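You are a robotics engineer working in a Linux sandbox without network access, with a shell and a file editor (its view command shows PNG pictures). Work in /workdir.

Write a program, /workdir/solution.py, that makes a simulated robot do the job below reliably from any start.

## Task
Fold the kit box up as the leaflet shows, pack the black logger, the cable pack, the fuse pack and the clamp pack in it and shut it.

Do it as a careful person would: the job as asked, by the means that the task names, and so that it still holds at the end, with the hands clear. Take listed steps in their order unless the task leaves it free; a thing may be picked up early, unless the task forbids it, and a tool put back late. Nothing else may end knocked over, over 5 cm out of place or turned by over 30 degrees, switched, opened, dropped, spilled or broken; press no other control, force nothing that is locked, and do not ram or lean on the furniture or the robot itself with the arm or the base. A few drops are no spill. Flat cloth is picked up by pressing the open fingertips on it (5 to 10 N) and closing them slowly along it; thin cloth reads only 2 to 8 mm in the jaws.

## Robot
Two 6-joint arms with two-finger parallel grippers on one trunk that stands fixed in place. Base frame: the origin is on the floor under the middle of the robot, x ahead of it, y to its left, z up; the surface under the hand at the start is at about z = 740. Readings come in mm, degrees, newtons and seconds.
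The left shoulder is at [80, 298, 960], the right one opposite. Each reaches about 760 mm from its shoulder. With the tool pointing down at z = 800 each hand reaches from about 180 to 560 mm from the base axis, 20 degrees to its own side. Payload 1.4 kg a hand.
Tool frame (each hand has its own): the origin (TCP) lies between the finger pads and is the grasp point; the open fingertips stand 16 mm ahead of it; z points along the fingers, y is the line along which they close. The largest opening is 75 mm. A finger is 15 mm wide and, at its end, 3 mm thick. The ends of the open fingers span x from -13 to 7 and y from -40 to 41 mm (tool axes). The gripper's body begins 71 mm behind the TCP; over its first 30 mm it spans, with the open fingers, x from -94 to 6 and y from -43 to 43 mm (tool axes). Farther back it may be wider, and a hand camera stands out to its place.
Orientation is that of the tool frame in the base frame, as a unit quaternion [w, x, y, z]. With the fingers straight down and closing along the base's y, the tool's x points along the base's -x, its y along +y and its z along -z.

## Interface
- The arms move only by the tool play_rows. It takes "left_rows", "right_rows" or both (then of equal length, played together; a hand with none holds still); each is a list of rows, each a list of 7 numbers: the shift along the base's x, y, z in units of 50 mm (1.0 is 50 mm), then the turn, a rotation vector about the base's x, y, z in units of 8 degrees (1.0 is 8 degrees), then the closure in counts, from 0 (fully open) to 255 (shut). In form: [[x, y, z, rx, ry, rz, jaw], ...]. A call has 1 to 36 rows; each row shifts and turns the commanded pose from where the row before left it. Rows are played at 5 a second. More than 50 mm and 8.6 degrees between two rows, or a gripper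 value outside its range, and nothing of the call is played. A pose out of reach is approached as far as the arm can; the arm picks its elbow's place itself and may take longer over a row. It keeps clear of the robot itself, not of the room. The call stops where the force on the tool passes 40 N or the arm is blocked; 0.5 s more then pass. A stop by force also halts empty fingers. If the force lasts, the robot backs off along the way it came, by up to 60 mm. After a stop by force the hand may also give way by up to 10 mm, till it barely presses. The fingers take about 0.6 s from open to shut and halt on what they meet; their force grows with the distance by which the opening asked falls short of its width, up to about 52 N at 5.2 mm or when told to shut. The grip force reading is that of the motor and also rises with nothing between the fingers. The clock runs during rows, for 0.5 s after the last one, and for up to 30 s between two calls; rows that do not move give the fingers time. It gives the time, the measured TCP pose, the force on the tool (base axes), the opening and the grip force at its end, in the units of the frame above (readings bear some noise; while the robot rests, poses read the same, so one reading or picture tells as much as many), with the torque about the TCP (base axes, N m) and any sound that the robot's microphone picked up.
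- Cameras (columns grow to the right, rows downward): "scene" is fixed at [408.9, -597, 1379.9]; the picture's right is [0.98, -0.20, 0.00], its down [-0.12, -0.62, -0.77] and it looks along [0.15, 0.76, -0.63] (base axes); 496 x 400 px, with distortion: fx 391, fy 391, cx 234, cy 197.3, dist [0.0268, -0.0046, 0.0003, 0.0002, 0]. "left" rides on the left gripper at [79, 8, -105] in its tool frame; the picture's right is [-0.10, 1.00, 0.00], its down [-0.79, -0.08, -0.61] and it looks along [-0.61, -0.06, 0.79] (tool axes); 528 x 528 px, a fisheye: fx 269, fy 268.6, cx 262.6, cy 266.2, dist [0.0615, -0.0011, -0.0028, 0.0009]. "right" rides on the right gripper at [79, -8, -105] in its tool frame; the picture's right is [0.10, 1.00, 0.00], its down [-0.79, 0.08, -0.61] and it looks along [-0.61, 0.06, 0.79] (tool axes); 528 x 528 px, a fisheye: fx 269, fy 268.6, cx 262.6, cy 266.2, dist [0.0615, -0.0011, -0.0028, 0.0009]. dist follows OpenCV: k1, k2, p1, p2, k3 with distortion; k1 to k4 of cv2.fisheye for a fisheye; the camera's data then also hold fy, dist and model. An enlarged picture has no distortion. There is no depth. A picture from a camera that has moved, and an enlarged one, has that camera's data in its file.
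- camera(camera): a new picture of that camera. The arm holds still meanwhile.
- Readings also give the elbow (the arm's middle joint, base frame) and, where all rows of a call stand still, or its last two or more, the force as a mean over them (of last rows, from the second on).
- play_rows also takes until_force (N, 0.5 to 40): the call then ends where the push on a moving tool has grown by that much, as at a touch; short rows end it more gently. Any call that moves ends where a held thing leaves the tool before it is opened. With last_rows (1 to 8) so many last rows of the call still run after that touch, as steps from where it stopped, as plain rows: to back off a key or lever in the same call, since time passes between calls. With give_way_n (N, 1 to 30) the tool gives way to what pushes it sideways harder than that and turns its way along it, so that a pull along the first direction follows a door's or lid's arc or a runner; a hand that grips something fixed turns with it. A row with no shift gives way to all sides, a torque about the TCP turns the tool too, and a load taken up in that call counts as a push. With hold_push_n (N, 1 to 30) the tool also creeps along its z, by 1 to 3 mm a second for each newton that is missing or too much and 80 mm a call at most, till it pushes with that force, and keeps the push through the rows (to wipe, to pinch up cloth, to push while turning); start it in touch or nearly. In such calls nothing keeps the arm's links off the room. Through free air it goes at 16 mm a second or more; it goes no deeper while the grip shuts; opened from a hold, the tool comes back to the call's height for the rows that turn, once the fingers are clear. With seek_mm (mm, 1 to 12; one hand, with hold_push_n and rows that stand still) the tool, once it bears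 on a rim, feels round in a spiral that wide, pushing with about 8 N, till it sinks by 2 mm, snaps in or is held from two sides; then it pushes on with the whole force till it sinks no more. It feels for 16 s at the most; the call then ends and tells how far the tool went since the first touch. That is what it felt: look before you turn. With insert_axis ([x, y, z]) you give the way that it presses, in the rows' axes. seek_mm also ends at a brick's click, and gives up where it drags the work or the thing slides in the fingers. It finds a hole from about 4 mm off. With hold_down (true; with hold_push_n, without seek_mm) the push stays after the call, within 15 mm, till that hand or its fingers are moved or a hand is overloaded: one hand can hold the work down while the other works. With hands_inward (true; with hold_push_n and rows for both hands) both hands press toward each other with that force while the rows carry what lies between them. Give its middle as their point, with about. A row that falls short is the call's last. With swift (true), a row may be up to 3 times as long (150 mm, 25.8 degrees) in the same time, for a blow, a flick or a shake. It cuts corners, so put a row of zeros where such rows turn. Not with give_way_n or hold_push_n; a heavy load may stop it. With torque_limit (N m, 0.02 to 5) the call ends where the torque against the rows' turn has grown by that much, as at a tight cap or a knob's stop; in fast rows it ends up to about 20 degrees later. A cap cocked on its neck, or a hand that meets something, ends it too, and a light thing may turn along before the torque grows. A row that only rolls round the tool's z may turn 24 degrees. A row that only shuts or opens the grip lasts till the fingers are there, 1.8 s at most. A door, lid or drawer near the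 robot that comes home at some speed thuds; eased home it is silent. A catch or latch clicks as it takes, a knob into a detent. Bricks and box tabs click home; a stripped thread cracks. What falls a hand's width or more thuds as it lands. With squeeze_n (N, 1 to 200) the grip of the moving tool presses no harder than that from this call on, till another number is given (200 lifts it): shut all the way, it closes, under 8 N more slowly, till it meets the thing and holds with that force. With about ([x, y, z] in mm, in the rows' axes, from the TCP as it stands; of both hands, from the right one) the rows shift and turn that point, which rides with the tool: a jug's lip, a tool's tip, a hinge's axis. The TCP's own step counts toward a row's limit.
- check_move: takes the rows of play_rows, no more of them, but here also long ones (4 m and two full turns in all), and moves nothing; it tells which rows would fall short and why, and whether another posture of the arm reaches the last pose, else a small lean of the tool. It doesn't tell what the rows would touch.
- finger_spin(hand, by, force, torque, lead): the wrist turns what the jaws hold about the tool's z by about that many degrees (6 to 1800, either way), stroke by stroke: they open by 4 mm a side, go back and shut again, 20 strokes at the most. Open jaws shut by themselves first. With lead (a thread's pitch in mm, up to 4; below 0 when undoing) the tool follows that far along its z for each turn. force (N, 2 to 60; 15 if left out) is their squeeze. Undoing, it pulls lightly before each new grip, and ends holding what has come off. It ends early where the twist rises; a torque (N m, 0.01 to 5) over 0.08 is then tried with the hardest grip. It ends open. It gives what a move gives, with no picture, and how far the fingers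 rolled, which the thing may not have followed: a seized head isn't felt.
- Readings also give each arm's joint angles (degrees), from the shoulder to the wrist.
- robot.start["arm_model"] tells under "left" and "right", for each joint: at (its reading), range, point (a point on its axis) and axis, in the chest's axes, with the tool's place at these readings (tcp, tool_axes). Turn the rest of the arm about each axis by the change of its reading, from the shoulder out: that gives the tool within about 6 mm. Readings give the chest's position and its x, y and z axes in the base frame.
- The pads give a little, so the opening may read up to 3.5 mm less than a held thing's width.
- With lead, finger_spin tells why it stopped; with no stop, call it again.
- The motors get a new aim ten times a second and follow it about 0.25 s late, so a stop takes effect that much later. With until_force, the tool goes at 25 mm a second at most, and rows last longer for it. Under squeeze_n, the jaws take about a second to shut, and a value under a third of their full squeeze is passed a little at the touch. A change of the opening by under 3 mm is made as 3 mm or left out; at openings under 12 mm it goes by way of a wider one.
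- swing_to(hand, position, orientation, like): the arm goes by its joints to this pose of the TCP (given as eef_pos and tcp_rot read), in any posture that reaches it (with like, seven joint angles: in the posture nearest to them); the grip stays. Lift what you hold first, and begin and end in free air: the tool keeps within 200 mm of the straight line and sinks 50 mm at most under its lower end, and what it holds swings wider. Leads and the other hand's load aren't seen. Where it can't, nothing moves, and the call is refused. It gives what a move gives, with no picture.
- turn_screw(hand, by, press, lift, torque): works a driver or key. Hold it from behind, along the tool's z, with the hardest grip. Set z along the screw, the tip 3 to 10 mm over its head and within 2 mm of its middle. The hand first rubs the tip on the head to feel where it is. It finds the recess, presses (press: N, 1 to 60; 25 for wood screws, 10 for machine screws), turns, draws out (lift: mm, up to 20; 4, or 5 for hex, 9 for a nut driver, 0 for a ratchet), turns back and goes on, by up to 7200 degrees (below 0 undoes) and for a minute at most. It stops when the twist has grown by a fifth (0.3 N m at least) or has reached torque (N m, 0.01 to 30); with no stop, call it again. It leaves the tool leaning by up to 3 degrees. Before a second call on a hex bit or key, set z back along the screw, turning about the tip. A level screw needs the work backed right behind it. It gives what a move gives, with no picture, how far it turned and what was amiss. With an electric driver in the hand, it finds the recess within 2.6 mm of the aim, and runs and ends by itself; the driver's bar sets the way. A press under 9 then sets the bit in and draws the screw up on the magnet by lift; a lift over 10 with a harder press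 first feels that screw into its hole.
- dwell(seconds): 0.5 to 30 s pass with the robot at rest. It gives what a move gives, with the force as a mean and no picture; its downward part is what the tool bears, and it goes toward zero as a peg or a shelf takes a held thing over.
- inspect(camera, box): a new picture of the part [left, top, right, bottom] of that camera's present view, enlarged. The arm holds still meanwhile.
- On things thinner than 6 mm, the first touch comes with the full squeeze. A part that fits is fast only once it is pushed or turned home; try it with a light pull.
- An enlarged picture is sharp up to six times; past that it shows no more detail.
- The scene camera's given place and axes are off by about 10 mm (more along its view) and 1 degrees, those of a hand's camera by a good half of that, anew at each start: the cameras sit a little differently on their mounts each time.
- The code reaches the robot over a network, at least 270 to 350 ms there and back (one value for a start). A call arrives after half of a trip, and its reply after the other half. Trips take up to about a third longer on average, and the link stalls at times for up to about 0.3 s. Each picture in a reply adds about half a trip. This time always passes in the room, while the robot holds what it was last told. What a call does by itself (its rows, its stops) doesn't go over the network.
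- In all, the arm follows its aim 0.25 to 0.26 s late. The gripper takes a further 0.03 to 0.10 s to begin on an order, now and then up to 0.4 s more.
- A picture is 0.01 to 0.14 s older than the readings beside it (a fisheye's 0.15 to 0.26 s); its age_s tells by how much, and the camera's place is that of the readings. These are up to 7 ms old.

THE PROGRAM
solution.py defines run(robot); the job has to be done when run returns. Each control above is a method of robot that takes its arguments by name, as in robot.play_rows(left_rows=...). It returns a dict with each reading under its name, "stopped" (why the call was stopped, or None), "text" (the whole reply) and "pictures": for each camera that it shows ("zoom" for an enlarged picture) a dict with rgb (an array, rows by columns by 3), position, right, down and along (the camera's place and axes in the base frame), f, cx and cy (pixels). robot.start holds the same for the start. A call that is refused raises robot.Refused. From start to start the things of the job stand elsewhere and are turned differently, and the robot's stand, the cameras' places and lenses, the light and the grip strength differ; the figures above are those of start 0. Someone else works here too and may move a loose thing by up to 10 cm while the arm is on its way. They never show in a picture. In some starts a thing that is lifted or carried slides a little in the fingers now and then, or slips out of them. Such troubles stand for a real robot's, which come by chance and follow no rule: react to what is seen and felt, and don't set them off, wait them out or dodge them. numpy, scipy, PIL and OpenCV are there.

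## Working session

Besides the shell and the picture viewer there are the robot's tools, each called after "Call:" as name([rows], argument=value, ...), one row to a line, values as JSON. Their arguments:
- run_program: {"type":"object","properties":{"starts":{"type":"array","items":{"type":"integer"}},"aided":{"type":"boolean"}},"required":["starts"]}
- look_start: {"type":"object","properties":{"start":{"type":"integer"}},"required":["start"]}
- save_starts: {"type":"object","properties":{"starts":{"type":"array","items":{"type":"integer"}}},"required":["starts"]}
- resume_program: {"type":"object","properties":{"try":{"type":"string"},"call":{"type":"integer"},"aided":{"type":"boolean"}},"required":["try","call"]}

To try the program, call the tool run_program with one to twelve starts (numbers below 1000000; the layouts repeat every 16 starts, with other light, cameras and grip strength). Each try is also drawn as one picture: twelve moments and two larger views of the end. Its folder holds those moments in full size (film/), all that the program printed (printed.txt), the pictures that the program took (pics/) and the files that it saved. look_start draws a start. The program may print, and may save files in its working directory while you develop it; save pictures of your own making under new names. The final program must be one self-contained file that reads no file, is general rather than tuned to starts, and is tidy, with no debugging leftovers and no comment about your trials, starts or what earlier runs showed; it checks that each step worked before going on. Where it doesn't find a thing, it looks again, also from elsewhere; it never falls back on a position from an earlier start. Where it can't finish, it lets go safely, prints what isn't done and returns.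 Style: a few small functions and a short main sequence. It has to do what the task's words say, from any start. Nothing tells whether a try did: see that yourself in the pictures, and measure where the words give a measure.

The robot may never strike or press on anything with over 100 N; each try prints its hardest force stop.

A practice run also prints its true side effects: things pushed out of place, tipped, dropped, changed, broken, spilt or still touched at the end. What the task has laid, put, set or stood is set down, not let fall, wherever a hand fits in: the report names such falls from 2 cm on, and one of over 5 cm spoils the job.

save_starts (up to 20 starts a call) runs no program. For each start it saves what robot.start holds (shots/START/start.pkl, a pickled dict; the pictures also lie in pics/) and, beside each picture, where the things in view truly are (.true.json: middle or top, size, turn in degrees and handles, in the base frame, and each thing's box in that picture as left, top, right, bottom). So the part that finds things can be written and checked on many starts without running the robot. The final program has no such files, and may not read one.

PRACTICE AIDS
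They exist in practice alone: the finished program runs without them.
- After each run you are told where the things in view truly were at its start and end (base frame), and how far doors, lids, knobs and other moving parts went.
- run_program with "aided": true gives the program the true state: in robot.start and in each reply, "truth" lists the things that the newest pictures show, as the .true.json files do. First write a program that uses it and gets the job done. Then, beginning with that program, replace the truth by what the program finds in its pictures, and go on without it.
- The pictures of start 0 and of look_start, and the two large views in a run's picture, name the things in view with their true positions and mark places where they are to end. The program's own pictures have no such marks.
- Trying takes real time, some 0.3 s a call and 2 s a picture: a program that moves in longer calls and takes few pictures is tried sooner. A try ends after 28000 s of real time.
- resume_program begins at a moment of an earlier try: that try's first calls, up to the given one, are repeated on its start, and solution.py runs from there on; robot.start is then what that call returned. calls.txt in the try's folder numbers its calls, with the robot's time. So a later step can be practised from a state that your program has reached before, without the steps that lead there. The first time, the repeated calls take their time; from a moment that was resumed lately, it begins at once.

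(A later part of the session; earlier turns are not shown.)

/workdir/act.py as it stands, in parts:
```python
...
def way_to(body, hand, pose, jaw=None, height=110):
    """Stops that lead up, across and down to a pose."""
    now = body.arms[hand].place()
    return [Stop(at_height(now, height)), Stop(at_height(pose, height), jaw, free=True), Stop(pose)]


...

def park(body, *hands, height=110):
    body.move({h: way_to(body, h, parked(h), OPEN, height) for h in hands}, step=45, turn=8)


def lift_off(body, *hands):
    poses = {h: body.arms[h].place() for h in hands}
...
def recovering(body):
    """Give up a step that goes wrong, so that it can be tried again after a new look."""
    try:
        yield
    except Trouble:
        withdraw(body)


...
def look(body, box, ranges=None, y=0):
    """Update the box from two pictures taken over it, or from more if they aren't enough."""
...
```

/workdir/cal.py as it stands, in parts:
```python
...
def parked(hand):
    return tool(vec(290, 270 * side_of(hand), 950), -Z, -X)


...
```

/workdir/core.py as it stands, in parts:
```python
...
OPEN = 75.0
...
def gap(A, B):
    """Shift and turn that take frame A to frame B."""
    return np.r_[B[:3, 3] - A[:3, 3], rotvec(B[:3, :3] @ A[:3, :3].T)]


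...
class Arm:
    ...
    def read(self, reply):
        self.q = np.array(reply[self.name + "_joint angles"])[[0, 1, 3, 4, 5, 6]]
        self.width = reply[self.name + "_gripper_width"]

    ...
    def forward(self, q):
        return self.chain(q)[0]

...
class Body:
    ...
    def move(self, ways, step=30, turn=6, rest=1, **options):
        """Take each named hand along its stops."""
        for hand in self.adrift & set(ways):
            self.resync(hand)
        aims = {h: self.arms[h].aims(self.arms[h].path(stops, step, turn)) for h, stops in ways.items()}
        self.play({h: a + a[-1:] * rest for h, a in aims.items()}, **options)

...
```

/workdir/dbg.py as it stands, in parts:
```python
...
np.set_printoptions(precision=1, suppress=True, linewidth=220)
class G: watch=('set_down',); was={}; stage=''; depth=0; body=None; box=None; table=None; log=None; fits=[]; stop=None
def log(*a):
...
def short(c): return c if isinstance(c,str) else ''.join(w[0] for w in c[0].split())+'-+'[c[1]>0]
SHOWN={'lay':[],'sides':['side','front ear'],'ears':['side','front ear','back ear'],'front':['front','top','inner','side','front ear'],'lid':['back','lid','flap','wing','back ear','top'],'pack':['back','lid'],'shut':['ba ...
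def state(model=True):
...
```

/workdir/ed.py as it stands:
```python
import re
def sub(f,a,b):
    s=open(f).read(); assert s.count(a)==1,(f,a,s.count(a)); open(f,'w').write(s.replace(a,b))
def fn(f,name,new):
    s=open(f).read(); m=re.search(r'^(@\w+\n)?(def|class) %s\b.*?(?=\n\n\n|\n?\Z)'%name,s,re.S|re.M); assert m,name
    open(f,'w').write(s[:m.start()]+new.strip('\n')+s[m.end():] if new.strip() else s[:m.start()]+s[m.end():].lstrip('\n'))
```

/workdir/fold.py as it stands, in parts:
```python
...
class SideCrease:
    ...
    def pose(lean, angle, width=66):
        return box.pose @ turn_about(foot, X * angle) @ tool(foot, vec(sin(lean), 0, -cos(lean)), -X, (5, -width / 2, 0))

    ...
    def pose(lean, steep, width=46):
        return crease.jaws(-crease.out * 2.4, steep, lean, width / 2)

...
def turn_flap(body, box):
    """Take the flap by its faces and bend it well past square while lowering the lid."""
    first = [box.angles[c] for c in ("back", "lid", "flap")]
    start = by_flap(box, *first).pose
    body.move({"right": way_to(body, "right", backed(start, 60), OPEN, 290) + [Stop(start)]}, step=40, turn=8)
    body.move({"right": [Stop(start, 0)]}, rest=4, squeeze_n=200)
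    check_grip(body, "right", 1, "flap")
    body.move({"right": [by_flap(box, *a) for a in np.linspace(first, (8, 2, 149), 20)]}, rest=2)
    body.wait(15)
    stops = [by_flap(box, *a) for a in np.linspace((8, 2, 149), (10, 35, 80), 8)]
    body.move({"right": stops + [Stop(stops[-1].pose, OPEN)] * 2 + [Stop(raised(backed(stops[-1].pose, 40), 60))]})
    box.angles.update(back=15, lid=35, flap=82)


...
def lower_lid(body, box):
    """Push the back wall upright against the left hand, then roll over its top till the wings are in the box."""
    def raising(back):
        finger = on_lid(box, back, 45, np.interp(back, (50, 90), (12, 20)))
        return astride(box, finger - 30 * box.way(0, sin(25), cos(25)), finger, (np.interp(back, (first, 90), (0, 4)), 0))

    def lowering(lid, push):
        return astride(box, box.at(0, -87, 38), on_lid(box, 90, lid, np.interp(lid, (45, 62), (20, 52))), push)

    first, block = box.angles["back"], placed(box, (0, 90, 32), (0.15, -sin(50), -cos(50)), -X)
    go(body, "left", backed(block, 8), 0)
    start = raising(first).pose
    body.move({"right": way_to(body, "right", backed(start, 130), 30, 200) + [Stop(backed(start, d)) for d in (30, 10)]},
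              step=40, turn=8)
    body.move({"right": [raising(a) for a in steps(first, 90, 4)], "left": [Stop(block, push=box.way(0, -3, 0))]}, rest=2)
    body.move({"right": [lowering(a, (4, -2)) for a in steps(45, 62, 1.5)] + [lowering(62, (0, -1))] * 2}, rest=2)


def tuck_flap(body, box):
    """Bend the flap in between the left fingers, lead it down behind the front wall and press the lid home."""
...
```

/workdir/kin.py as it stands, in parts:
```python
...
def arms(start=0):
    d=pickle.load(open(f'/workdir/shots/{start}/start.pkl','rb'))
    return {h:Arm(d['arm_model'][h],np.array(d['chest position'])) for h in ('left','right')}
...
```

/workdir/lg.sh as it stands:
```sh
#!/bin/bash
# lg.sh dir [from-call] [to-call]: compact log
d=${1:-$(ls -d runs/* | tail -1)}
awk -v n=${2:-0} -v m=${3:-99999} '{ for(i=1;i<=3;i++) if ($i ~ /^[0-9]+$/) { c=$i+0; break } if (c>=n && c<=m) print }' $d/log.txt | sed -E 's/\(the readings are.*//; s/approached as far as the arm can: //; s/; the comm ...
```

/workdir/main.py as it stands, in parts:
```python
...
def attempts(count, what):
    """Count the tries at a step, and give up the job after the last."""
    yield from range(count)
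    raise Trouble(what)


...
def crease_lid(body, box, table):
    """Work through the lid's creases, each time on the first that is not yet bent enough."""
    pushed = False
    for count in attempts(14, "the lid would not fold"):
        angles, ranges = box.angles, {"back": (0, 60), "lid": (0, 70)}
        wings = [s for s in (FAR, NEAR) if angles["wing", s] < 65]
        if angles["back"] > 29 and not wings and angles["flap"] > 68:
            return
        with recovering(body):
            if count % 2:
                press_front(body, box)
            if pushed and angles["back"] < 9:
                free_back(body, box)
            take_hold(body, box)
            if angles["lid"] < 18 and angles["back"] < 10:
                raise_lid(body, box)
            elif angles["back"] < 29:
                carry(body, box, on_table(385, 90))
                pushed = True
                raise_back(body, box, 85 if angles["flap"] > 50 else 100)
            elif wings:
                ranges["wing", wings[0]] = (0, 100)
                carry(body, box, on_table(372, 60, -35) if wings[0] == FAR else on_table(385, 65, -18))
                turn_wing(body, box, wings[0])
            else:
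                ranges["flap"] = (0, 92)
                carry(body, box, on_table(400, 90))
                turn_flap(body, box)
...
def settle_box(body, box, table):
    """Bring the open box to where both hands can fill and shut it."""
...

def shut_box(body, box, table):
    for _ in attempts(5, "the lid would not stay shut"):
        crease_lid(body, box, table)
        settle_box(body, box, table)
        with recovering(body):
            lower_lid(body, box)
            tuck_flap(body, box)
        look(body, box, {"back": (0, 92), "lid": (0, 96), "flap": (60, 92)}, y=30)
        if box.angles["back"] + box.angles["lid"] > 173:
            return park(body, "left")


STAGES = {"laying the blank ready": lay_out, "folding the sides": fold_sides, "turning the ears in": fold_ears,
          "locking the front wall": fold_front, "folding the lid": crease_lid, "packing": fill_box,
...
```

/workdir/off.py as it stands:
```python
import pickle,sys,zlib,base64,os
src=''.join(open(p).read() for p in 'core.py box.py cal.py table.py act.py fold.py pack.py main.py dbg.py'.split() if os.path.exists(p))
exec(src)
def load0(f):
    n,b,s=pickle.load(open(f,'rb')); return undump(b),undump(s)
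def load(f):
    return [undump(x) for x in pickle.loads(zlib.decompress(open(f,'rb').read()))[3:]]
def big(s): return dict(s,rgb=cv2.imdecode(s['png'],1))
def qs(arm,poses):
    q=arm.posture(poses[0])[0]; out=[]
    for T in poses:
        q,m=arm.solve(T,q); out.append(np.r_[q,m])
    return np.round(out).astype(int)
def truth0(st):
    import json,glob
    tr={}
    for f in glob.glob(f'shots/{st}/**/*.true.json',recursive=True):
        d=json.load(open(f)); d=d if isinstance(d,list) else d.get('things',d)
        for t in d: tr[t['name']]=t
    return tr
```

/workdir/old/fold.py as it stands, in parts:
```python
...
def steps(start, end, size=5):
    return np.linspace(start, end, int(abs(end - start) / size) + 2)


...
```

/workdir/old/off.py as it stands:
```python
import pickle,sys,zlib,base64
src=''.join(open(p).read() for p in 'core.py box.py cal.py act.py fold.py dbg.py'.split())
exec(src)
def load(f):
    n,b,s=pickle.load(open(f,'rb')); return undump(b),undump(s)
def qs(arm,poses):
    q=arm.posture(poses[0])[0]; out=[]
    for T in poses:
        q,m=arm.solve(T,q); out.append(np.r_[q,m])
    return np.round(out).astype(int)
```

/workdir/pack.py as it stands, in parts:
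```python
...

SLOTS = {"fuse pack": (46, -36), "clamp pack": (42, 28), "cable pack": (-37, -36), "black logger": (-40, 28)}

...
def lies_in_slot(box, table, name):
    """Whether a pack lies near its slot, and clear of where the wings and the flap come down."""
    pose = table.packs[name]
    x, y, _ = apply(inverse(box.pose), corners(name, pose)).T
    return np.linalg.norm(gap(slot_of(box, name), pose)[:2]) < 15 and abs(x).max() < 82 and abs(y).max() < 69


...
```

Call:
resume_program(try="095_start0", call=512, aided=true)

```text
start 0: the program ran to its end; ended at 1755 s after 129 calls; force stops 0; side effects: none; picture: runs/099_start0/film.png
truly, at the start (base frame, mm): kit box middle [523.0, 170.0, 741.0], turned -173.0 degrees; black logger middle [376.0, -225.0, 749.0], turned -36.0 degrees; kit box inside top [524.0, 168.0, 743.0], turned -173.0 degrees; cable pack middle [596.0, -217.0, 749.0], turned 20.0 degrees; fuse pack middle [368.0, 373.0, 748.0], turned 26.0 degrees; clamp pack middle [637.0, 454.0, 749.0], turned 5.0 degrees; kit box right lid wing middle [444.0, -61.0, 741.0], turned to 0.0 degrees (shut 90.0, open 0.0); kit box right back ear middle [421.0, 47.0, 741.0], turned to 0.0 degrees (shut 90.0, open 0.0); kit box right front ear middle [395.0, 268.0, 741.0], turned to -0.0 degrees (shut 90.0, open 0.0); kit box lid middle [549.0, -46.0, 741.0], turned to 0.0 degrees (shut 90.0, open 0.0); kit box right side middle [408.0, 157.0, 741.0], turned to 0.0 degrees (shut 90.0, open 0.0); kit box lid flap middle [560.0, -147.0, 741.0], turned to 0.0 degrees (shut 90.0, open 0.0); kit box back wall middle [536.0, 60.0, 741.0], turned to -0.0 degrees (shut 90.0, open 0.0); kit box wall top middle [507.0, 308.0,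 741.0], turned to -0.0 degrees (shut 90.0, open 0.0); kit box front wall middle [511.0, 281.0, 741.0], turned to -0.0 degrees (shut 90.0, open 0.0); kit box inner wall middle [504.0, 336.0, 741.0], turned to -0.0 degrees (shut 90.0, open 0.0)
truly, at the end (base frame, mm): kit box middle [387.0, 20.0, 741.0], turned -174.0 degrees; black logger middle [373.0, -225.0, 749.0], turned 0.0 degrees; kit box inside top [387.0, 19.0, 743.0], turned -174.0 degrees; cable pack middle [596.0, -217.0, 749.0], turned 20.0 degrees; fuse pack middle [353.0, 436.0, 748.0], turned 1.0 degrees; clamp pack middle [637.0, 454.0, 749.0], turned 5.0 degrees; kit box wall top middle [378.0, 103.0, 791.0], turned to 85.7 degrees (shut 90.0, open 0.0); kit box lid flap middle [379.0, 95.0, 770.0], turned to 87.0 degrees (shut 90.0, open 0.0); kit box inner wall middle [379.0, 100.0, 767.0], turned to 93.5 degrees (shut 90.0, open 0.0); kit box front wall middle [378.0, 107.0, 766.0], turned to 89.4 degrees (shut 90.0, open 0.0); kit box lid middle [388.0, 13.0, 790.0], turned to 92.7 degrees (shut 90.0, open 0.0); kit box left lid wing middle [472.0, 25.0, 771.0], turned to 96.5 degrees (shut 90.0, open 0.0); kit box left side middle [478.0, 30.0, 766.0], turned to 89.9 degrees (shut 90.0, open 0.0); kit box right front ear middle [316.0, 97.0, 766.0], turned to 89.6 degrees (shut 90.0, open 0.0); kit box right lid wing middle [301.0, 7.0, 771.0], turned to 91.1 degrees (shut 90.0, open 0.0); kit box right side middle [296.0, 11.0, 766.0], turned to 89.5 degrees (shut 90.0, open 0.0)
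truly, parts that move: kit box right lid wing turns from 90 (shut) to 0 (open) degrees: 0 at the start, -2 to 153.2 on the way, 91.1 at the end; kit box right back ear turns from 90 (shut) to 0 (open) degrees: 0 at the start, 0 to 164.2 on the way, 89.8 at the end; kit box right front ear turns from 90 (shut) to 0 (open) degrees: -0 at the start, -0 to 90.1 on the way, 89.6 at the end; kit box lid turns from 90 (shut) to 0 (open) degrees: 0 at the start, 0 to 111.7 on the way, 92.7 at the end; kit box right side turns from 90 (shut) to 0 (open) degrees: 0 at the start, 0 to 89.5 on the way, 89.5 at the end; kit box lid flap turns from 90 (shut) to 0 (open) degrees: 0 at the start, -14.8 to 141.6 on the way, 87 at the end; kit box back wall turns from 90 (shut) to 0 (open) degrees: -0 at the start, -1.5 to 90.6 on the way, 87.5 at the end; kit box wall top turns from 90 (shut) to 0 (open) degrees: -0 at the start, -0 to 87.7 on the way, 85.7 at the end
DONE shut 641
```

```bash
cd /workdir && ./lg.sh
```

```text
resumed 512 lid|w8.9 r[3,-2,1] r[1,-1,0] w1.9 r[-3,-9,-5] hold /(383 64 -36) top=/80 back=/40~ lid=/35 flap=/-15 be-=/94~ be+=/95~ w+=/163
r[4,1,-1] 516 turn_wing 1|525 look (373 62 -35)/(383 63 -35) back=30/40~ lid=42/46~ flap=1/-4 w+=100/97 a98
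529 press_front|w9.2 r[2,-3,-1] r[1,-1,2] w2.2 r[-14,-7,-4] hold /(395 65 -20 t5) top=/86 flap=/-12 w-=/153
r[2,2,0] 537 turn_wing -1|546 look (388 63 -18)/(396 63 -19) back=26/22~ flap=1/-4 w-=88/92~ w+=97/97 a98
w9.2 TEXT 560 ['the left wrist leant on something, up to 6 N']
 TEXT 561 ['the left wrist leant on something, up to 4 N']
554 raise_back 100|564 look (384 87 -1)/(393 86 -1) top=73/84 back=44/44~ lid=54/58 be+=89/91 a98
568 press_front|w9.2 w2.2 TEXT 579 ['the right forearm leant on something, up to 6 N']
 TEXT 580 ['the right forearm leant on something, up to 5 N']
 hold /(406 83 0) top=/88 back=/41~ lid=/16 flap=/142
 TEXT 583 ['the right forearm leant on something, up to 4 N']
576 turn_flap|585 look (400 84 -0)/(408 83 -1) back=13/9~ lid=32/35~ flap=85/85 a98
w9.2 593 raise_back 85|603 look (386 93 -0)/(393 91 -1) top=71/87 back=37/35~ lid=39/43 w+=101/96 a98
== open 607
w9.2 612 look (382 27 10)/(388 28 9) w-=86/91 a99
r[0,0,-1] r[3,-5,-3] l[15,-5,20] r[-1,-7,-8] 617 lower_lid /(389 18 7) back=/90 lid=/75
l[9,-3,10] l[7,2,7] l[5,0,15] l[5,2,3] hold /(387 20 6) lid=/93
l[14,-3,16] 623 tuck_flap /(387 20 6) back=/88~ lid=/93
634 look (384 19 6)/(387 20 6) a98| hold /(387 20 6)|
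```

View /workdir/runs/099_start0/film.png

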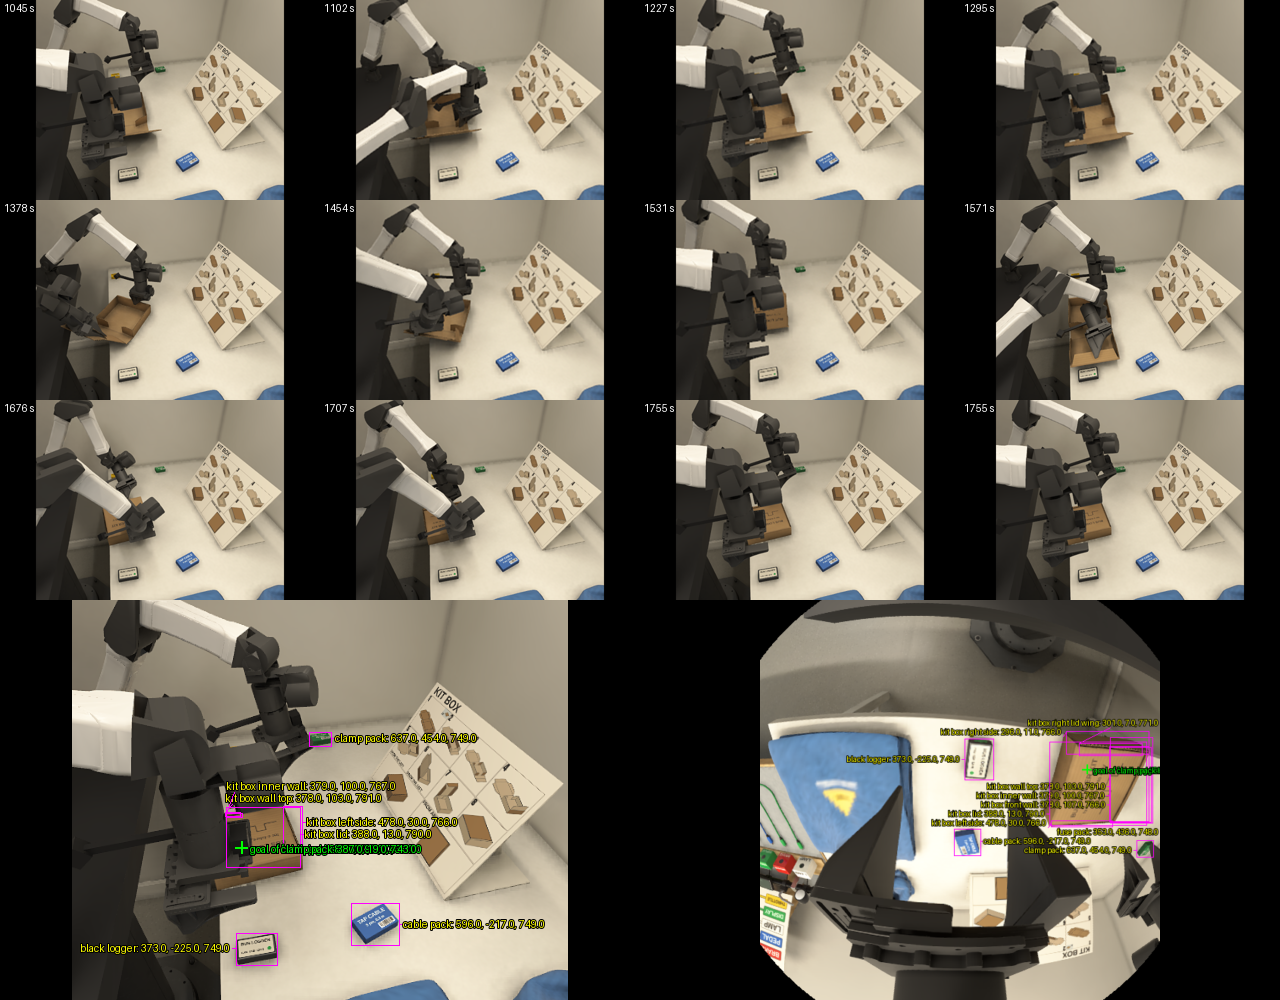

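```bash
cd /workdir && cat > x1.py <<'E'
from off import *
import glob
for f in sorted(glob.glob(sys.argv[1]+'/ck_*.pkz')):
    body,box,table=load(f)
    print(f[-8:-4],*[str(gap(a.forward(a.aim),a.forward(a.q)))+str(a.q-a.aim) for a in body.arms.values()][:int(sys.argv[2])])
E
python3 x1.py runs/099_start0 1; grep -n "^61[0-9]\|^62[0-9]" runs/099_start0/calls.txt | cut -c1-150 | head -20
```

```text
0529 [ 9.  -9.5 19.6 -3.8 -2.3 -1. ][-0.4 -1.5 -1.6 -0.7 -2.4 -0.9]
0550 [10.6 -7.6 18.1 -2.9 -3.  -0.6][-0.2 -1.6 -1.2 -1.1 -1.5 -0.6]
0568 [10.2 -1.1 15.3 -1.  -3.7 -0.1][-0.2 -2.2  0.2 -1.7  0.3 -0.3]
0589 [10.3 -2.1 17.9 -0.9 -3.8 -0.4][-0.  -2.3 -0.3 -1.4  0.3 -0.5]
0607 [12.2 -0.9 13.3 -1.  -3.6 -0.1][-0.3 -1.6 -0.3 -1.7  0.3 -0.4]
0616 [13.9  2.5 17.5 -0.8 -4.2  0.2][-0.6 -2.3 -0.3 -1.6  1.  -0.6]
0617 [16.  -0.7 10.4 -0.7 -3.3 -0.4][-0.4  0.1 -2.7 -0.7 -0.4 -0.7]
0638 [12.8  0.6 14.8 -0.6 -4.2  0. ][-0.2 -2.1  0.2 -2.   1.3 -0.4]
610:610 1640.6 s play_rows
611:611 1643.7 s play_rows
612:612 1646.4 s play_rows
613:613 1648.5 s play_rows
614:614 1648.8 s camera
615:615 1651.1 s play_rows
616:616 1651.4 s camera
617:617 1655.1 s play_rows
618:618 1659.8 s play_rows
619:619 1662.0 s play_rows
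620:620 1667.0 s play_rows
621:621 1671.1 s play_rows
622:622 1675.4 s play_rows
623:623 1675.8 s camera
624:624 1679.8 s play_rows
625:625 1683.7 s play_rows
626:626 1686.4 s play_rows
627:627 1690.6 s play_rows
628:628 1706.5 s dwell
629:629 1706.9 s camera
```

```bash
cd /workdir && python3 x1.py runs/095_start0 1 | sed -n '18,26p'; python3 x1.py runs/098_start0 1 | head -3; python3 - <<'E'
from off import *
import glob
for f in sorted(glob.glob('runs/099_start0/ck_*.pkz')):
    body,box,table=load(f); a=body.arms['left']; print(f[-8:-4],a.q-a.plan,gap(a.forward(a.plan),a.forward(a.q)))
E
```

```text
0686 [13.5  0.6 15.1 -0.6 -4.2  0.3][-0.3 -2.  -0.1 -1.9  1.4 -0.3]
0707 [ 2.3  3.2  5.1  0.3 -1.2  0.9][-0.2 -1.1  0.6 -0.4  0.9  0.5]
0715 [ 1.3  1.9  3.6  0.2 -1.2  1. ][-0.  -1.2  1.  -0.8  0.8  0.9]
0529 [-0.7 -0.4 -2.3  0.1 -1.6 -1.5] [10.2 -4.  13.7 -2.4 -1.7 -1.1]
0550 [-0.6 -0.5 -1.9 -0.4 -0.8 -1.2] [11.4 -2.1 12.5 -1.6 -2.3 -0.7]
0568 [-0.5 -1.2 -0.5 -1.  -0.5 -0.9] [ 9.1 -0.2 10.9 -1.2 -2.4 -0.5]
0589 [-0.3 -1.2 -1.  -0.6 -0.4 -1. ] [ 9.1 -1.1 13.1 -1.1 -2.5 -0.7]
0607 [-0.6 -0.6 -1.  -1.  -0.5 -1. ] [11.1 -0.   9.  -1.1 -2.3 -0.5]
0616 [-0.9 -1.2 -1.  -0.8  0.3 -1.2] [12.8  3.5 13.2 -0.8 -2.9 -0.1]
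0617 [-0.7 -1.3 -2.   0.  -1.2 -1.3] [ 9.5 -0.5 13.5 -1.4 -3.2 -0.7]
0638 [-0.6 -1.1 -0.6 -1.3  0.5 -1. ] [11.7  1.6 10.4 -0.6 -2.9 -0.3]
```

```bash
cd /workdir && cat > x1.py <<'E'
from off import *
import glob
for d in sys.argv[1:]:
  out=[]
  for f in sorted(glob.glob(f'runs/{d}_*/ck_*.pkz')):
    body,box,table=load(f)
    out.append(f[-8:-4]+' '+'/'.join('%d,%d,%d'%tuple(np.round(gap(a.forward(a.plan),a.forward(a.q))[:3])) for a in body.arms.values()))
  print(d,' | '.join(out))
E
python3 x1.py 087 092 095 096 097 098
```

```text
087 0035 1,0,4/-1,-2,2 | 0058 -3,0,-4/0,-2,1 | 0077 -3,1,-2/2,0,1 | 0086 -3,-1,-3/2,-2,4 | 0094 -3,3,-2/-1,-2,3 | 0103 -2,0,0/-2,-3,3 | 0120 -1,2,1/-2,0,0 | 0146 -3,-1,-1/1,0,3 | 0155 -1,2,1/0,-1,2 | 0163 0,0,1/-2,-2,1 | 0172 1,0,0/-5,-2,1 | 0181 0,-1,1/-5,-1,1 | 0189 -1,-1,0/-6,-1,1 | 0201 -1,-1,2/1,0,-3 | 0208 -2,0,1/0,-1,-4 | 0216 -2,-2,1/-1,0,-6 | 0224 1,-2,-1/-1,-1,-6 | 0250 -2,-1,-1/1,1,2 | 0270 -2,-1,3/-1,0,4 | 0287 -2,0,1/-2,-3,1 | 0301 -3,-1,2/-2,1,1 | 0317 -3,-1,3/-2,0,1 | 0325 -3,-1,2/-2,-1,-1 | 0340 -1,0,2/-6,-3,-5 | 0369 -3,-1,2/-3,0,-1 | 0381 -2,0,3/2,1,0 | 0399 -2,-1,1/-3,0,2 | 0411 -3,-1,2/2,1,-1 | 0429 -2,-2,3/-2,1,4 | 0441 -2,-2,4/2,2,-1 | 0461 -3,-1,1/-2,0,3 | 0481 -2,-3,2/-1,3,2 | 0493 -3,-2,3/2,0,0 | 0509 -4,-1,3/0,1,4 | 0035 3,2,5/0,2,4 | 0045 0,1,-1/0,-1,2 | 0060 0,0,1/2,-2,4 | 0069 -1,1,1/1,-2,3 | 0077 -1,2,2/2,-2,5 | 0086 -1,1,-1/3,-2,7 | 0093 -1,1,0/3,-2,8 | 0101 1,1,1/4,-1,8 | 0113 -1,4,0/3,-1,9 | 0122 0,1,0/3,-1,9 | 0130 -1,2,0/3,-1,9 | 0142 0,3,-1/2,-1,9 | 0155 -1,3,-1/2,-1,9 | 0177 0,0,0/-1,-1,4 | 0035 1,1,6/-1,0,1 | 0056 6,-3,2/1,1,0 | 0077 -1,1,-1/0,-1,-4 | 0090 -1,2,0/-1,-1,-3 | 0103 -1,2,2/1,-2,-1 | 0116 0,2,-2/0,0,-2 | 0129 1,1,1/1,-2,-4 | 0140 1,-1,3/-1,-3,-3 | 0151 4,-2,5/-2,-3,-4 | 0166 0,-2,-2/-1,-2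,-2 | 0179 -2,2,0/-2,-1,-3 | 0192 -1,2,0/0,-2,-3 | 0035 0,0,4/-3,0,1
092 0371 -3,3,0/-2,-1,2 | 0387 0,1,1/-1,1,-3 | 0403 1,2,0/-3,-2,-2 | 0419 -1,3,0/-1,0,-2 | 0438 0,1,0/0,-1,3 | 0454 0,2,1/0,1,0 | 0470 0,5,0/-1,0,-3 | 0486 -1,3,-1/2,0,-3 | 0502 -1,1,-1/-1,0,-2 | 0517 1,2,-1/2,1,-1 | 0532 -1,2,-1/0,0,-3 | 0547 -3,2,0/0,2,-3 | 0562 0,-1,0/0,1,4
095 0403 1,2,0/-3,-2,-2 | 0420 0,2,2/-1,0,-2 | 0437 0,2,1/-1,2,1 | 0456 1,2,1/1,-2,3 | 0481 11,0,9/2,-1,4 | 0516 9,0,8/2,-2,-3 | 0534 10,-1,14/0,-2,1 | 0548 10,-2,12/2,-2,5 | 0566 8,1,9/0,-1,0 | 0579 9,0,13/-1,-1,-2 | 0593 10,2,10/-2,-1,-3 | 0617 8,1,9/2,0,5 | 0656 9,0,12/5,1,8
096 
097 0669 10,0,11/0,-2,3
098 0686 12,2,11/2,-4,4 | 0707 1,4,1/0,0,4 | 0715 0,3,-1/-1,0,3 | 0737 0,4,-1/1,-1,4 | 0745 2,2,-1/1,-1,3 | 0767 0,5,0/2,-2,4 | 0775 1,3,-1/1,-2,3 | 0798 3,4,2/-3,0,2 | 0807 1,5,-1/-3,0,2 | 0829 -2,4,1/-1,-1,3
```

```bash
cd /workdir && cat > /tmp/e.py <<'E'
from ed import *
fn('act.py','park','''
def park(body, *hands, height=110):
    body.move({h: way_to(body, h, parked(h), OPEN, height) for h in hands}, step=45, turn=8)
    body.adrift |= {h for h in hands if np.linalg.norm(gap(body.arms[h].pose(), parked(h))[:3]) > 8}
''')
sub('fold.py','[lowering(a, (4, -2)) for a in steps(45, 62, 1.5)] + [lowering(62, (0, -1))] * 2','[lowering(a, (4, 0)) for a in steps(45, 60, 1.5)] + [lowering(60, (0, 0))] * 2')
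sub('fold.py','(45, 62), (20, 52)','(45, 60), (20, 52)')
s=open('fold.py').read().replace('(8, 2, 149)','(8, 2, 146)').replace('174','172'); open('fold.py','w').write(s)
sub('main.py','''        if angles["back"] > 29 and not wings and angles["flap"] > 68:
            return
''','''        edges_done = not wings and angles["flap"] > 68
        if edges_done and angles["back"] > 29:
            return
''')
sub('main.py','elif angles["back"] < 29:','elif edges_done or angles["back"] < (29 if len(wings) == 2 else 14):')
sub('main.py','85 if angles["flap"] > 50 else 100','85 if edges_done else 96')
sub('main.py','if angles["wing", s] < 65]','if angles["wing", s] < 80]')
fn('main.py','shut_box','''
def shut_box(body, box, table):
    for _ in attempts(5, "the lid would not stay shut"):
        if box.angles["back"] + box.angles["lid"] < 120:
            crease_lid(body, box, table)
            settle_box(body, box, table)
        with recovering(body):
            lower_lid(body, box)
            tuck_flap(body, box)
        look(body, box, {"back": (0, 92), "lid": (0, 96), "flap": (20, 92)}, y=30)
        if box.angles["back"] + box.angles["lid"] > 173 and box.angles["flap"] > 60:
            return park(body, "left")
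''')
sub('pack.py','{"fuse pack": (46, -36), "clamp pack": (42, 28), "cable pack": (-37, -36), "black logger": (-40, 28)}','{"fuse pack": (44, -36), "clamp pack": (40, 28), "cable pack": (-34, -36), "black logger": (-37, 28)}')
sub('pack.py','abs(x).max() < 82','abs(x).max() < 80')
sub('dbg.py',"watch=('set_down',)","watch=('lower_lid',)")
sub('dbg.py',"'shut':['back','lid','flap','wing']","'shut':['back','lid','flap','wing','top']")
E
python3 /tmp/e.py && python3 mk.py shut && echo BUILT
```

```text
BUILT
```

Call:
run_program(starts=[1,2,3,4], aided=true)

```text
start 1: the program ran to its end; ended at 1346 s after 500 calls; force stops 0; side effects: none; picture: runs/100_start1/film.png
truly, at the start (base frame, mm): kit box middle [454.0, 86.0, 741.0], turned 172.0 degrees; black logger middle [383.0, -314.0, 749.0], turned -25.0 degrees; kit box inside top [454.0, 84.0, 743.0], turned 172.0 degrees; cable pack middle [532.0, -316.0, 749.0], turned -177.0 degrees; fuse pack middle [395.0, 336.0, 748.0], turned 119.0 degrees; clamp pack middle [639.0, 270.0, 749.0], turned -58.0 degrees; kit box right lid wing middle [317.0, -117.0, 741.0], turned to 0.0 degrees (shut 90.0, open 0.0); kit box right front ear middle [355.0, 214.0, 741.0], turned to -0.0 degrees (shut 90.0, open 0.0); kit box right side middle [339.0, 102.0, 741.0], turned to 0.0 degrees (shut 90.0, open 0.0); kit box right back ear middle [323.0, -7.0, 741.0], turned to 0.0 degrees (shut 90.0, open 0.0); kit box lid middle [423.0, -129.0, 741.0], turned to 0.0 degrees (shut 90.0, open 0.0); kit box front wall middle [470.0, 196.0, 741.0], turned to -0.0 degrees (shut 90.0, open 0.0); kit box wall top middle [474.0, 224.0, 741.0], turned to -0.0 degrees (shut 90.0, open 0.0); kit box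 back wall middle [438.0, -24.0, 741.0], turned to -0.0 degrees (shut 90.0, open 0.0); kit box inner wall middle [478.0, 251.0, 741.0], turned to -0.0 degrees (shut 90.0, open 0.0); kit box lid flap middle [408.0, -230.0, 741.0], turned to 0.0 degrees (shut 90.0, open 0.0)
truly, at the end (base frame, mm): kit box middle [373.0, 37.0, 741.0], turned -170.0 degrees; black logger middle [383.0, -314.0, 749.0], turned -25.0 degrees; kit box inside top [373.0, 35.0, 743.0], turned -170.0 degrees; cable pack middle [495.0, -323.0, 749.0], turned -179.0 degrees; fuse pack middle [417.0, 8.0, 751.0], turned -169.0 degrees; clamp pack middle [404.0, 69.0, 752.0], turned -170.0 degrees; kit box lid flap middle [401.0, -121.0, 934.0], turned to 80.2 degrees (shut 90.0, open 0.0); kit box right lid wing middle [311.0, -111.0, 856.0], turned to 92.2 degrees (shut 90.0, open 0.0); kit box lid middle [399.0, -113.0, 847.0], turned to 36.5 degrees (shut 90.0, open 0.0); kit box wall top middle [358.0, 119.0, 791.0], turned to 88.8 degrees (shut 90.0, open 0.0); kit box right front ear middle [297.0, 108.0, 766.0], turned to 89.6 degrees (shut 90.0, open 0.0); kit box front wall middle [358.0, 122.0, 766.0], turned to 89.4 degrees (shut 90.0, open 0.0); kit box inner wall middle [359.0, 115.0, 767.0], turned to 90.4 degrees (shut 90.0, open 0.0); kit box left lid wing middle [480.0, -82.0, 856.0], turned to 95.6 degrees (shut 90.0, open 0.0); kit box right back ear middle [324.0, -56.0, 766.0], turned to 90.0 degrees (shut 90.0, open 0.0); kit box back wall middle [391.0, -68.0, 756.0], turned to 35.1 degrees (shut 90.0, open 0.0)
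truly, parts that move: kit box right lid wing turns from 90 (shut) to 0 (open) degrees: 0 at the start, -2.4 to 154.5 on the way, 92.2 at the end; kit box right front ear turns from 90 (shut) to 0 (open) degrees: -0 at the start, -6.1 to 165.4 on the way, 89.6 at the end; kit box right side turns from 90 (shut) to 0 (open) degrees: 0 at the start, 0 to 139.7 on the way, 89.5 at the end; kit box right back ear turns from 90 (shut) to 0 (open) degrees: 0 at the start, -6.4 to 166.7 on the way, 90 at the end; kit box lid turns from 90 (shut) to 0 (open) degrees: 0 at the start, -0.7 to 51.1 on the way, 36.5 at the end; kit box front wall turns from 90 (shut) to 0 (open) degrees: -0 at the start, -1.3 to 90.5 on the way, 89.4 at the end; kit box wall top turns from 90 (shut) to 0 (open) degrees: -0 at the start, -0 to 97.1 on the way, 88.8 at the end; kit box back wall turns from 90 (shut) to 0 (open) degrees: -0 at the start, -1.1 to 90.5 on the way, 35.1 at the end
STOPPED pack the cable pack could not be put in the box

start 2: the program ran to its end; ended at 437 s after 207 calls; force stops 0; side effects: none; picture: runs/100_start2/film.png
truly, at the start (base frame, mm): kit box middle [436.0, 92.0, 741.0], turned -161.0 degrees; black logger middle [360.0, -265.0, 749.0], turned 119.0 degrees; kit box inside top [436.0, 91.0, 743.0], turned -161.0 degrees; cable pack middle [669.0, -349.0, 749.0], turned -16.0 degrees; fuse pack middle [467.0, 374.0, 748.0], turned 107.0 degrees; clamp pack middle [586.0, 285.0, 749.0], turned -28.0 degrees; kit box right back ear middle [363.0, -51.0, 741.0], turned to 0.0 degrees (shut 90.0, open 0.0); kit box right lid wing middle [409.0, -151.0, 741.0], turned to 0.0 degrees (shut 90.0, open 0.0); kit box right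 side middle [326.0, 54.0, 741.0], turned to 0.0 degrees (shut 90.0, open 0.0); kit box right front ear middle [289.0, 160.0, 741.0], turned to -0.0 degrees (shut 90.0, open 0.0); kit box back wall middle [473.0, -13.0, 741.0], turned to -0.0 degrees (shut 90.0, open 0.0); kit box lid middle [508.0, -112.0, 741.0], turned to 0.0 degrees (shut 90.0, open 0.0); kit box front wall middle [399.0, 197.0, 741.0], turned to -0.0 degrees (shut 90.0, open 0.0); kit box wall top middle [389.0, 224.0, 741.0], turned to -0.0 degrees (shut 90.0, open 0.0); kit box inner wall middle [380.0, 250.0, 741.0], turned to -0.0 degrees (shut 90.0, open 0.0); kit box lid flap middle [542.0, -208.0, 741.0], turned to 0.0 degrees (shut 90.0, open 0.0)
truly, at the end (base frame, mm): kit box middle [390.0, 93.0, 742.0], turned -175.0 degrees; black logger middle [355.0, -305.0, 749.0], turned -179.0 degrees; kit box inside top [390.0, 91.0, 743.0], turned -175.0 degrees; cable pack middle [669.0, -349.0, 749.0], turned -16.0 degrees; fuse pack middle [467.0, 374.0, 748.0], turned 107.0 degrees; clamp pack middle [586.0, 285.0, 749.0], turned -28.0 degrees; kit box right front ear middle [265.0, 195.0, 742.0], turned to 0.0 degrees (shut 90.0, open 0.0); kit box inner wall middle [376.0, 259.0, 742.0], turned to -0.0 degrees (shut 90.0, open 0.0); kit box wall top middle [378.0, 232.0, 742.0], turned to 0.3 degrees (shut 90.0, open 0.0); kit box front wall middle [380.0, 204.0, 742.0], turned to 0.0 degrees (shut 90.0, open 0.0); kit box lid flap middle [419.0, -224.0, 742.0], turned to 0.2 degrees (shut 90.0, open 0.0); kit box right lid wing middle [304.0, -136.0, 742.0], turned to 0.3 degrees (shut 90.0, open 0.0); kit box lid middle [410.0, -123.0, 741.0], turned to 0.1 degrees (shut 90.0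, open 0.0); kit box right side middle [275.0, 83.0, 742.0], turned to 0.0 degrees (shut 90.0, open 0.0); kit box left front ear middle [496.0, 215.0, 742.0], turned to 0.0 degrees (shut 90.0, open 0.0); kit box right back ear middle [285.0, -28.0, 742.0], turned to 0.0 degrees (shut 90.0, open 0.0)
truly, parts that move: kit box right back ear turns from 90 (shut) to 0 (open) degrees: 0 at the start, 0 to 0 on the way, 0 at the end; kit box right lid wing turns from 90 (shut) to 0 (open) degrees: 0 at the start, 0 to 0.3 on the way, 0.3 at the end; kit box right side turns from 90 (shut) to 0 (open) degrees: 0 at the start, 0 to 0 on the way, 0 at the end; kit box right front ear turns from 90 (shut) to 0 (open) degrees: -0 at the start, -0 to -0 on the way, 0 at the end; kit box back wall turns from 90 (shut) to 0 (open) degrees: -0 at the start, -0.1 to -0 on the way, -0.1 at the end; kit box lid turns from 90 (shut) to 0 (open) degrees: 0 at the start, 0 to 0.1 on the way, 0.1 at the end; kit box front wall turns from 90 (shut) to 0 (open) degrees: -0 at the start, -0 to -0 on the way, 0 at the end; kit box wall top turns from 90 (shut) to 0 (open) degrees: -0 at the start, -0 to 0.3 on the way, 0.3 at the end
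STOPPED sides a side would not stand up

start 3: the program ran to its end; ended at 1590 s after 619 calls; force stops 0; side effects: none; picture: runs/100_start3/film.png
truly, at the start (base frame, mm): kit box middle [416.0, 49.0, 741.0], turned 132.0 degrees; black logger middle [327.0, -356.0, 749.0], turned 165.0 degrees; kit box inside top [415.0, 48.0, 743.0], turned 132.0 degrees; cable pack middle [573.0, -333.0, 749.0], turned 0.0 degrees; fuse pack middle [496.0, 299.0, 748.0], turned 165.0 degrees; clamp pack middle [359.0, 284.0, 749.0], turned 56.0 degrees; kit box right side middle [338.0, 136.0, 741.0], turned to 0.0 degrees (shut 90.0, open 0.0); kit box right back ear middle [256.0, 61.0, 741.0], turned to 0.0 degrees (shut 90.0, open 0.0); kit box left lid wing middle [323.0, -177.0, 741.0], turned to 0.0 degrees (shut 90.0, open 0.0); kit box lid middle [255.0, -96.0, 741.0], turned to -0.0 degrees (shut 90.0, open 0.0); kit box right front ear middle [422.0, 211.0, 741.0], turned to -0.0 degrees (shut 90.0, open 0.0); kit box lid flap middle [179.0, -164.0, 741.0], turned to 0.0 degrees (shut 90.0, open 0.0); kit box left back ear middle [412.0, -111.0, 741.0], turned to 0.0 degrees (shut 90.0, open 0.0); kit box back wall middle [334.0, -25.0, 741.0], turned to -0.0 degrees (shut 90.0, open 0.0); kit box front wall middle [499.0, 124.0, 741.0], turned to -0.0 degrees (shut 90.0, open 0.0); kit box right lid wing middle [181.0, -20.0, 741.0], turned to 0.0 degrees (shut 90.0, open 0.0)
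truly, at the end (base frame, mm): kit box middle [376.0, 36.0, 741.0], turned -170.0 degrees; black logger middle [327.0, -356.0, 749.0], turned 165.0 degrees; kit box inside top [376.0, 35.0, 743.0], turned -170.0 degrees; cable pack middle [495.0, -336.0, 749.0], turned 0.0 degrees; fuse pack middle [425.0, 7.0, 751.0], turned -169.0 degrees; clamp pack middle [405.0, 70.0, 752.0], turned 11.0 degrees; kit box lid flap middle [402.0, -110.0, 935.0], turned to 84.9 degrees (shut 90.0, open 0.0); kit box right lid wing middle [314.0, -106.0, 858.0], turned to 94.9 degrees (shut 90.0, open 0.0); kit box lid middle [401.0, -108.0, 850.0], turned to 38.0 degrees (shut 90.0, open 0.0); kit box wall top middle [361.0, 119.0, 791.0], turned to 88.8 degrees (shut 90.0, open 0.0); kit box right front ear middle [300.0, 108.0, 766.0], turned to 89.6 degrees (shut 90.0, open 0.0); kit box front wall middle [361.0, 122.0, 766.0], turned to 89.4 degrees (shut 90.0, open 0.0); kit box inner wall middle [362.0, 115.0, 767.0], turned to 90.4 degrees (shut 90.0, open 0.0); kit box right back ear middle [327.0, -57.0, 766.0], turned to 89.4 degrees (shut 90.0, open 0.0); kit box left lid wing middle [483.0, -76.0, 858.0], turned to 93.9 degrees (shut 90.0, open 0.0); kit box back wall middle [394.0, -68.0, 756.0], turned to 37.1 degrees (shut 90.0, open 0.0)
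truly, parts that move: kit box right side turns from 90 (shut) to 0 (open) degrees: 0 at the start, 0 to 139.2 on the way, 89.5 at the end; kit box right back ear turns from 90 (shut) to 0 (open) degrees: 0 at the start, -5.8 to 166.4 on the way, 89.4 at the end; kit box left lid wing turns from 90 (shut) to 0 (open) degrees: 0 at the start, -2.3 to 157 on the way, 93.9 at the end; kit box lid turns from 90 (shut) to 0 (open) degrees: -0 at the start, -0.7 to 52.9 on the way, 38 at the end; kit box right front ear turns from 90 (shut) to 0 (open) degrees: -0 at the start, -5.6 to 165.1 on the way, 89.6 at the end; kit box lid flap turns from 90 (shut) to 0 (open) degrees: 0 at the start, -13.5 to 142.1 on the way, 84.9 at the end; kit box left back ear turns from 90 (shut) to 0 (open) degrees: 0 at the start, -25.7 to 160.8 on the way, 86.9 at the end; kit box back wall turns from 90 (shut) to 0 (open) degrees: -0 at the start, -1.1 to 90.5 on the way, 37.1 at the end
STOPPED pack the cable pack could not be put in the box

start 4: the program ran to its end; ended at 2080 s after 841 calls; force stops 0; side effects: none; picture: runs/100_start4/film.png
truly, at the start (base frame, mm): kit box middle [344.0, 240.0, 741.0], turned -164.0 degrees; black logger middle [242.0, -141.0, 749.0], turned -90.0 degrees; kit box inside top [345.0, 239.0, 743.0], turned -164.0 degrees; cable pack middle [452.0, -201.0, 749.0], turned -13.0 degrees; fuse pack middle [381.0, 515.0, 748.0], turned -39.0 degrees; clamp pack middle [204.0, 436.0, 749.0], turned 12.0 degrees; kit box right lid wing middle [302.0, -1.0, 741.0], turned to 0.0 degrees (shut 90.0, open 0.0); kit box inner wall middle [299.0, 401.0, 741.0], turned to -0.0 degrees (shut 90.0, open 0.0); kit box right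 back ear middle [263.0, 102.0, 741.0], turned to 0.0 degrees (shut 90.0, open 0.0); kit box wall top middle [306.0, 374.0, 741.0], turned to -0.0 degrees (shut 90.0, open 0.0); kit box front wall middle [314.0, 348.0, 741.0], turned to -0.0 degrees (shut 90.0, open 0.0); kit box left front ear middle [425.0, 380.0, 741.0], turned to -0.0 degrees (shut 90.0, open 0.0); kit box lid middle [404.0, 31.0, 741.0], turned to 0.0 degrees (shut 90.0, open 0.0); kit box back wall middle [375.0, 133.0, 741.0], turned to -0.0 degrees (shut 90.0, open 0.0); kit box right front ear middle [202.0, 317.0, 741.0], turned to -0.0 degrees (shut 90.0, open 0.0); kit box right side middle [233.0, 209.0, 741.0], turned to 0.0 degrees (shut 90.0, open 0.0)
truly, at the end (base frame, mm): kit box middle [380.0, 30.0, 741.0], turned -171.0 degrees; black logger middle [229.0, -154.0, 749.0], turned -83.0 degrees; kit box inside top [380.0, 28.0, 743.0], turned -171.0 degrees; cable pack middle [448.0, -230.0, 749.0], turned 1.0 degrees; fuse pack middle [424.0, -1.0, 751.0], turned 9.0 degrees; kit box lid flap middle [404.0, -126.0, 933.0], turned to 84.0 degrees (shut 90.0, open 0.0); kit box right lid wing middle [315.0, -116.0, 856.0], turned to 92.9 degrees (shut 90.0, open 0.0); kit box lid middle [403.0, -120.0, 847.0], turned to 37.2 degrees (shut 90.0, open 0.0); kit box wall top middle [367.0, 112.0, 791.0], turned to 89.1 degrees (shut 90.0, open 0.0); kit box right front ear middle [305.0, 103.0, 766.0], turned to 89.6 degrees (shut 90.0, open 0.0); kit box front wall middle [366.0, 116.0, 766.0], turned to 89.4 degrees (shut 90.0, open 0.0); kit box inner wall middle [368.0, 109.0, 767.0], turned to 90.1 degrees (shut 90.0, open 0.0); folded blue t-shirt middle [357.0, -436.0,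 769.0], turned -89.0 degrees; folded blue t-shirt middle [374.0, -431.0, 749.0], turned -91.0 degrees; kit box right back ear middle [329.0, -62.0, 766.0], turned to 89.3 degrees (shut 90.0, open 0.0); kit box left lid wing middle [484.0, -90.0, 856.0], turned to 95.2 degrees (shut 90.0, open 0.0)
truly, parts that move: kit box right lid wing turns from 90 (shut) to 0 (open) degrees: 0 at the start, -1.7 to 155.5 on the way, 92.9 at the end; kit box inner wall turns from 90 (shut) to 0 (open) degrees: -0 at the start, -0 to 110.7 on the way, 90.1 at the end; kit box right back ear turns from 90 (shut) to 0 (open) degrees: 0 at the start, -11.1 to 167.2 on the way, 89.3 at the end; kit box wall top turns from 90 (shut) to 0 (open) degrees: -0 at the start, -0 to 97.9 on the way, 89.1 at the end; kit box front wall turns from 90 (shut) to 0 (open) degrees: -0 at the start, -7.9 to 90.5 on the way, 89.4 at the end; kit box left front ear turns from 90 (shut) to 0 (open) degrees: -0 at the start, -24.1 to 157.5 on the way, 89.6 at the end; kit box lid turns from 90 (shut) to 0 (open) degrees: 0 at the start, -0.8 to 50.5 on the way, 37.2 at the end; kit box back wall turns from 90 (shut) to 0 (open) degrees: -0 at the start, -1.9 to 90.5 on the way, 35 at the end
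STOPPED pack stopped in row 12 (left hand): the arm was blocked; the commanded pose is now the measured one
```

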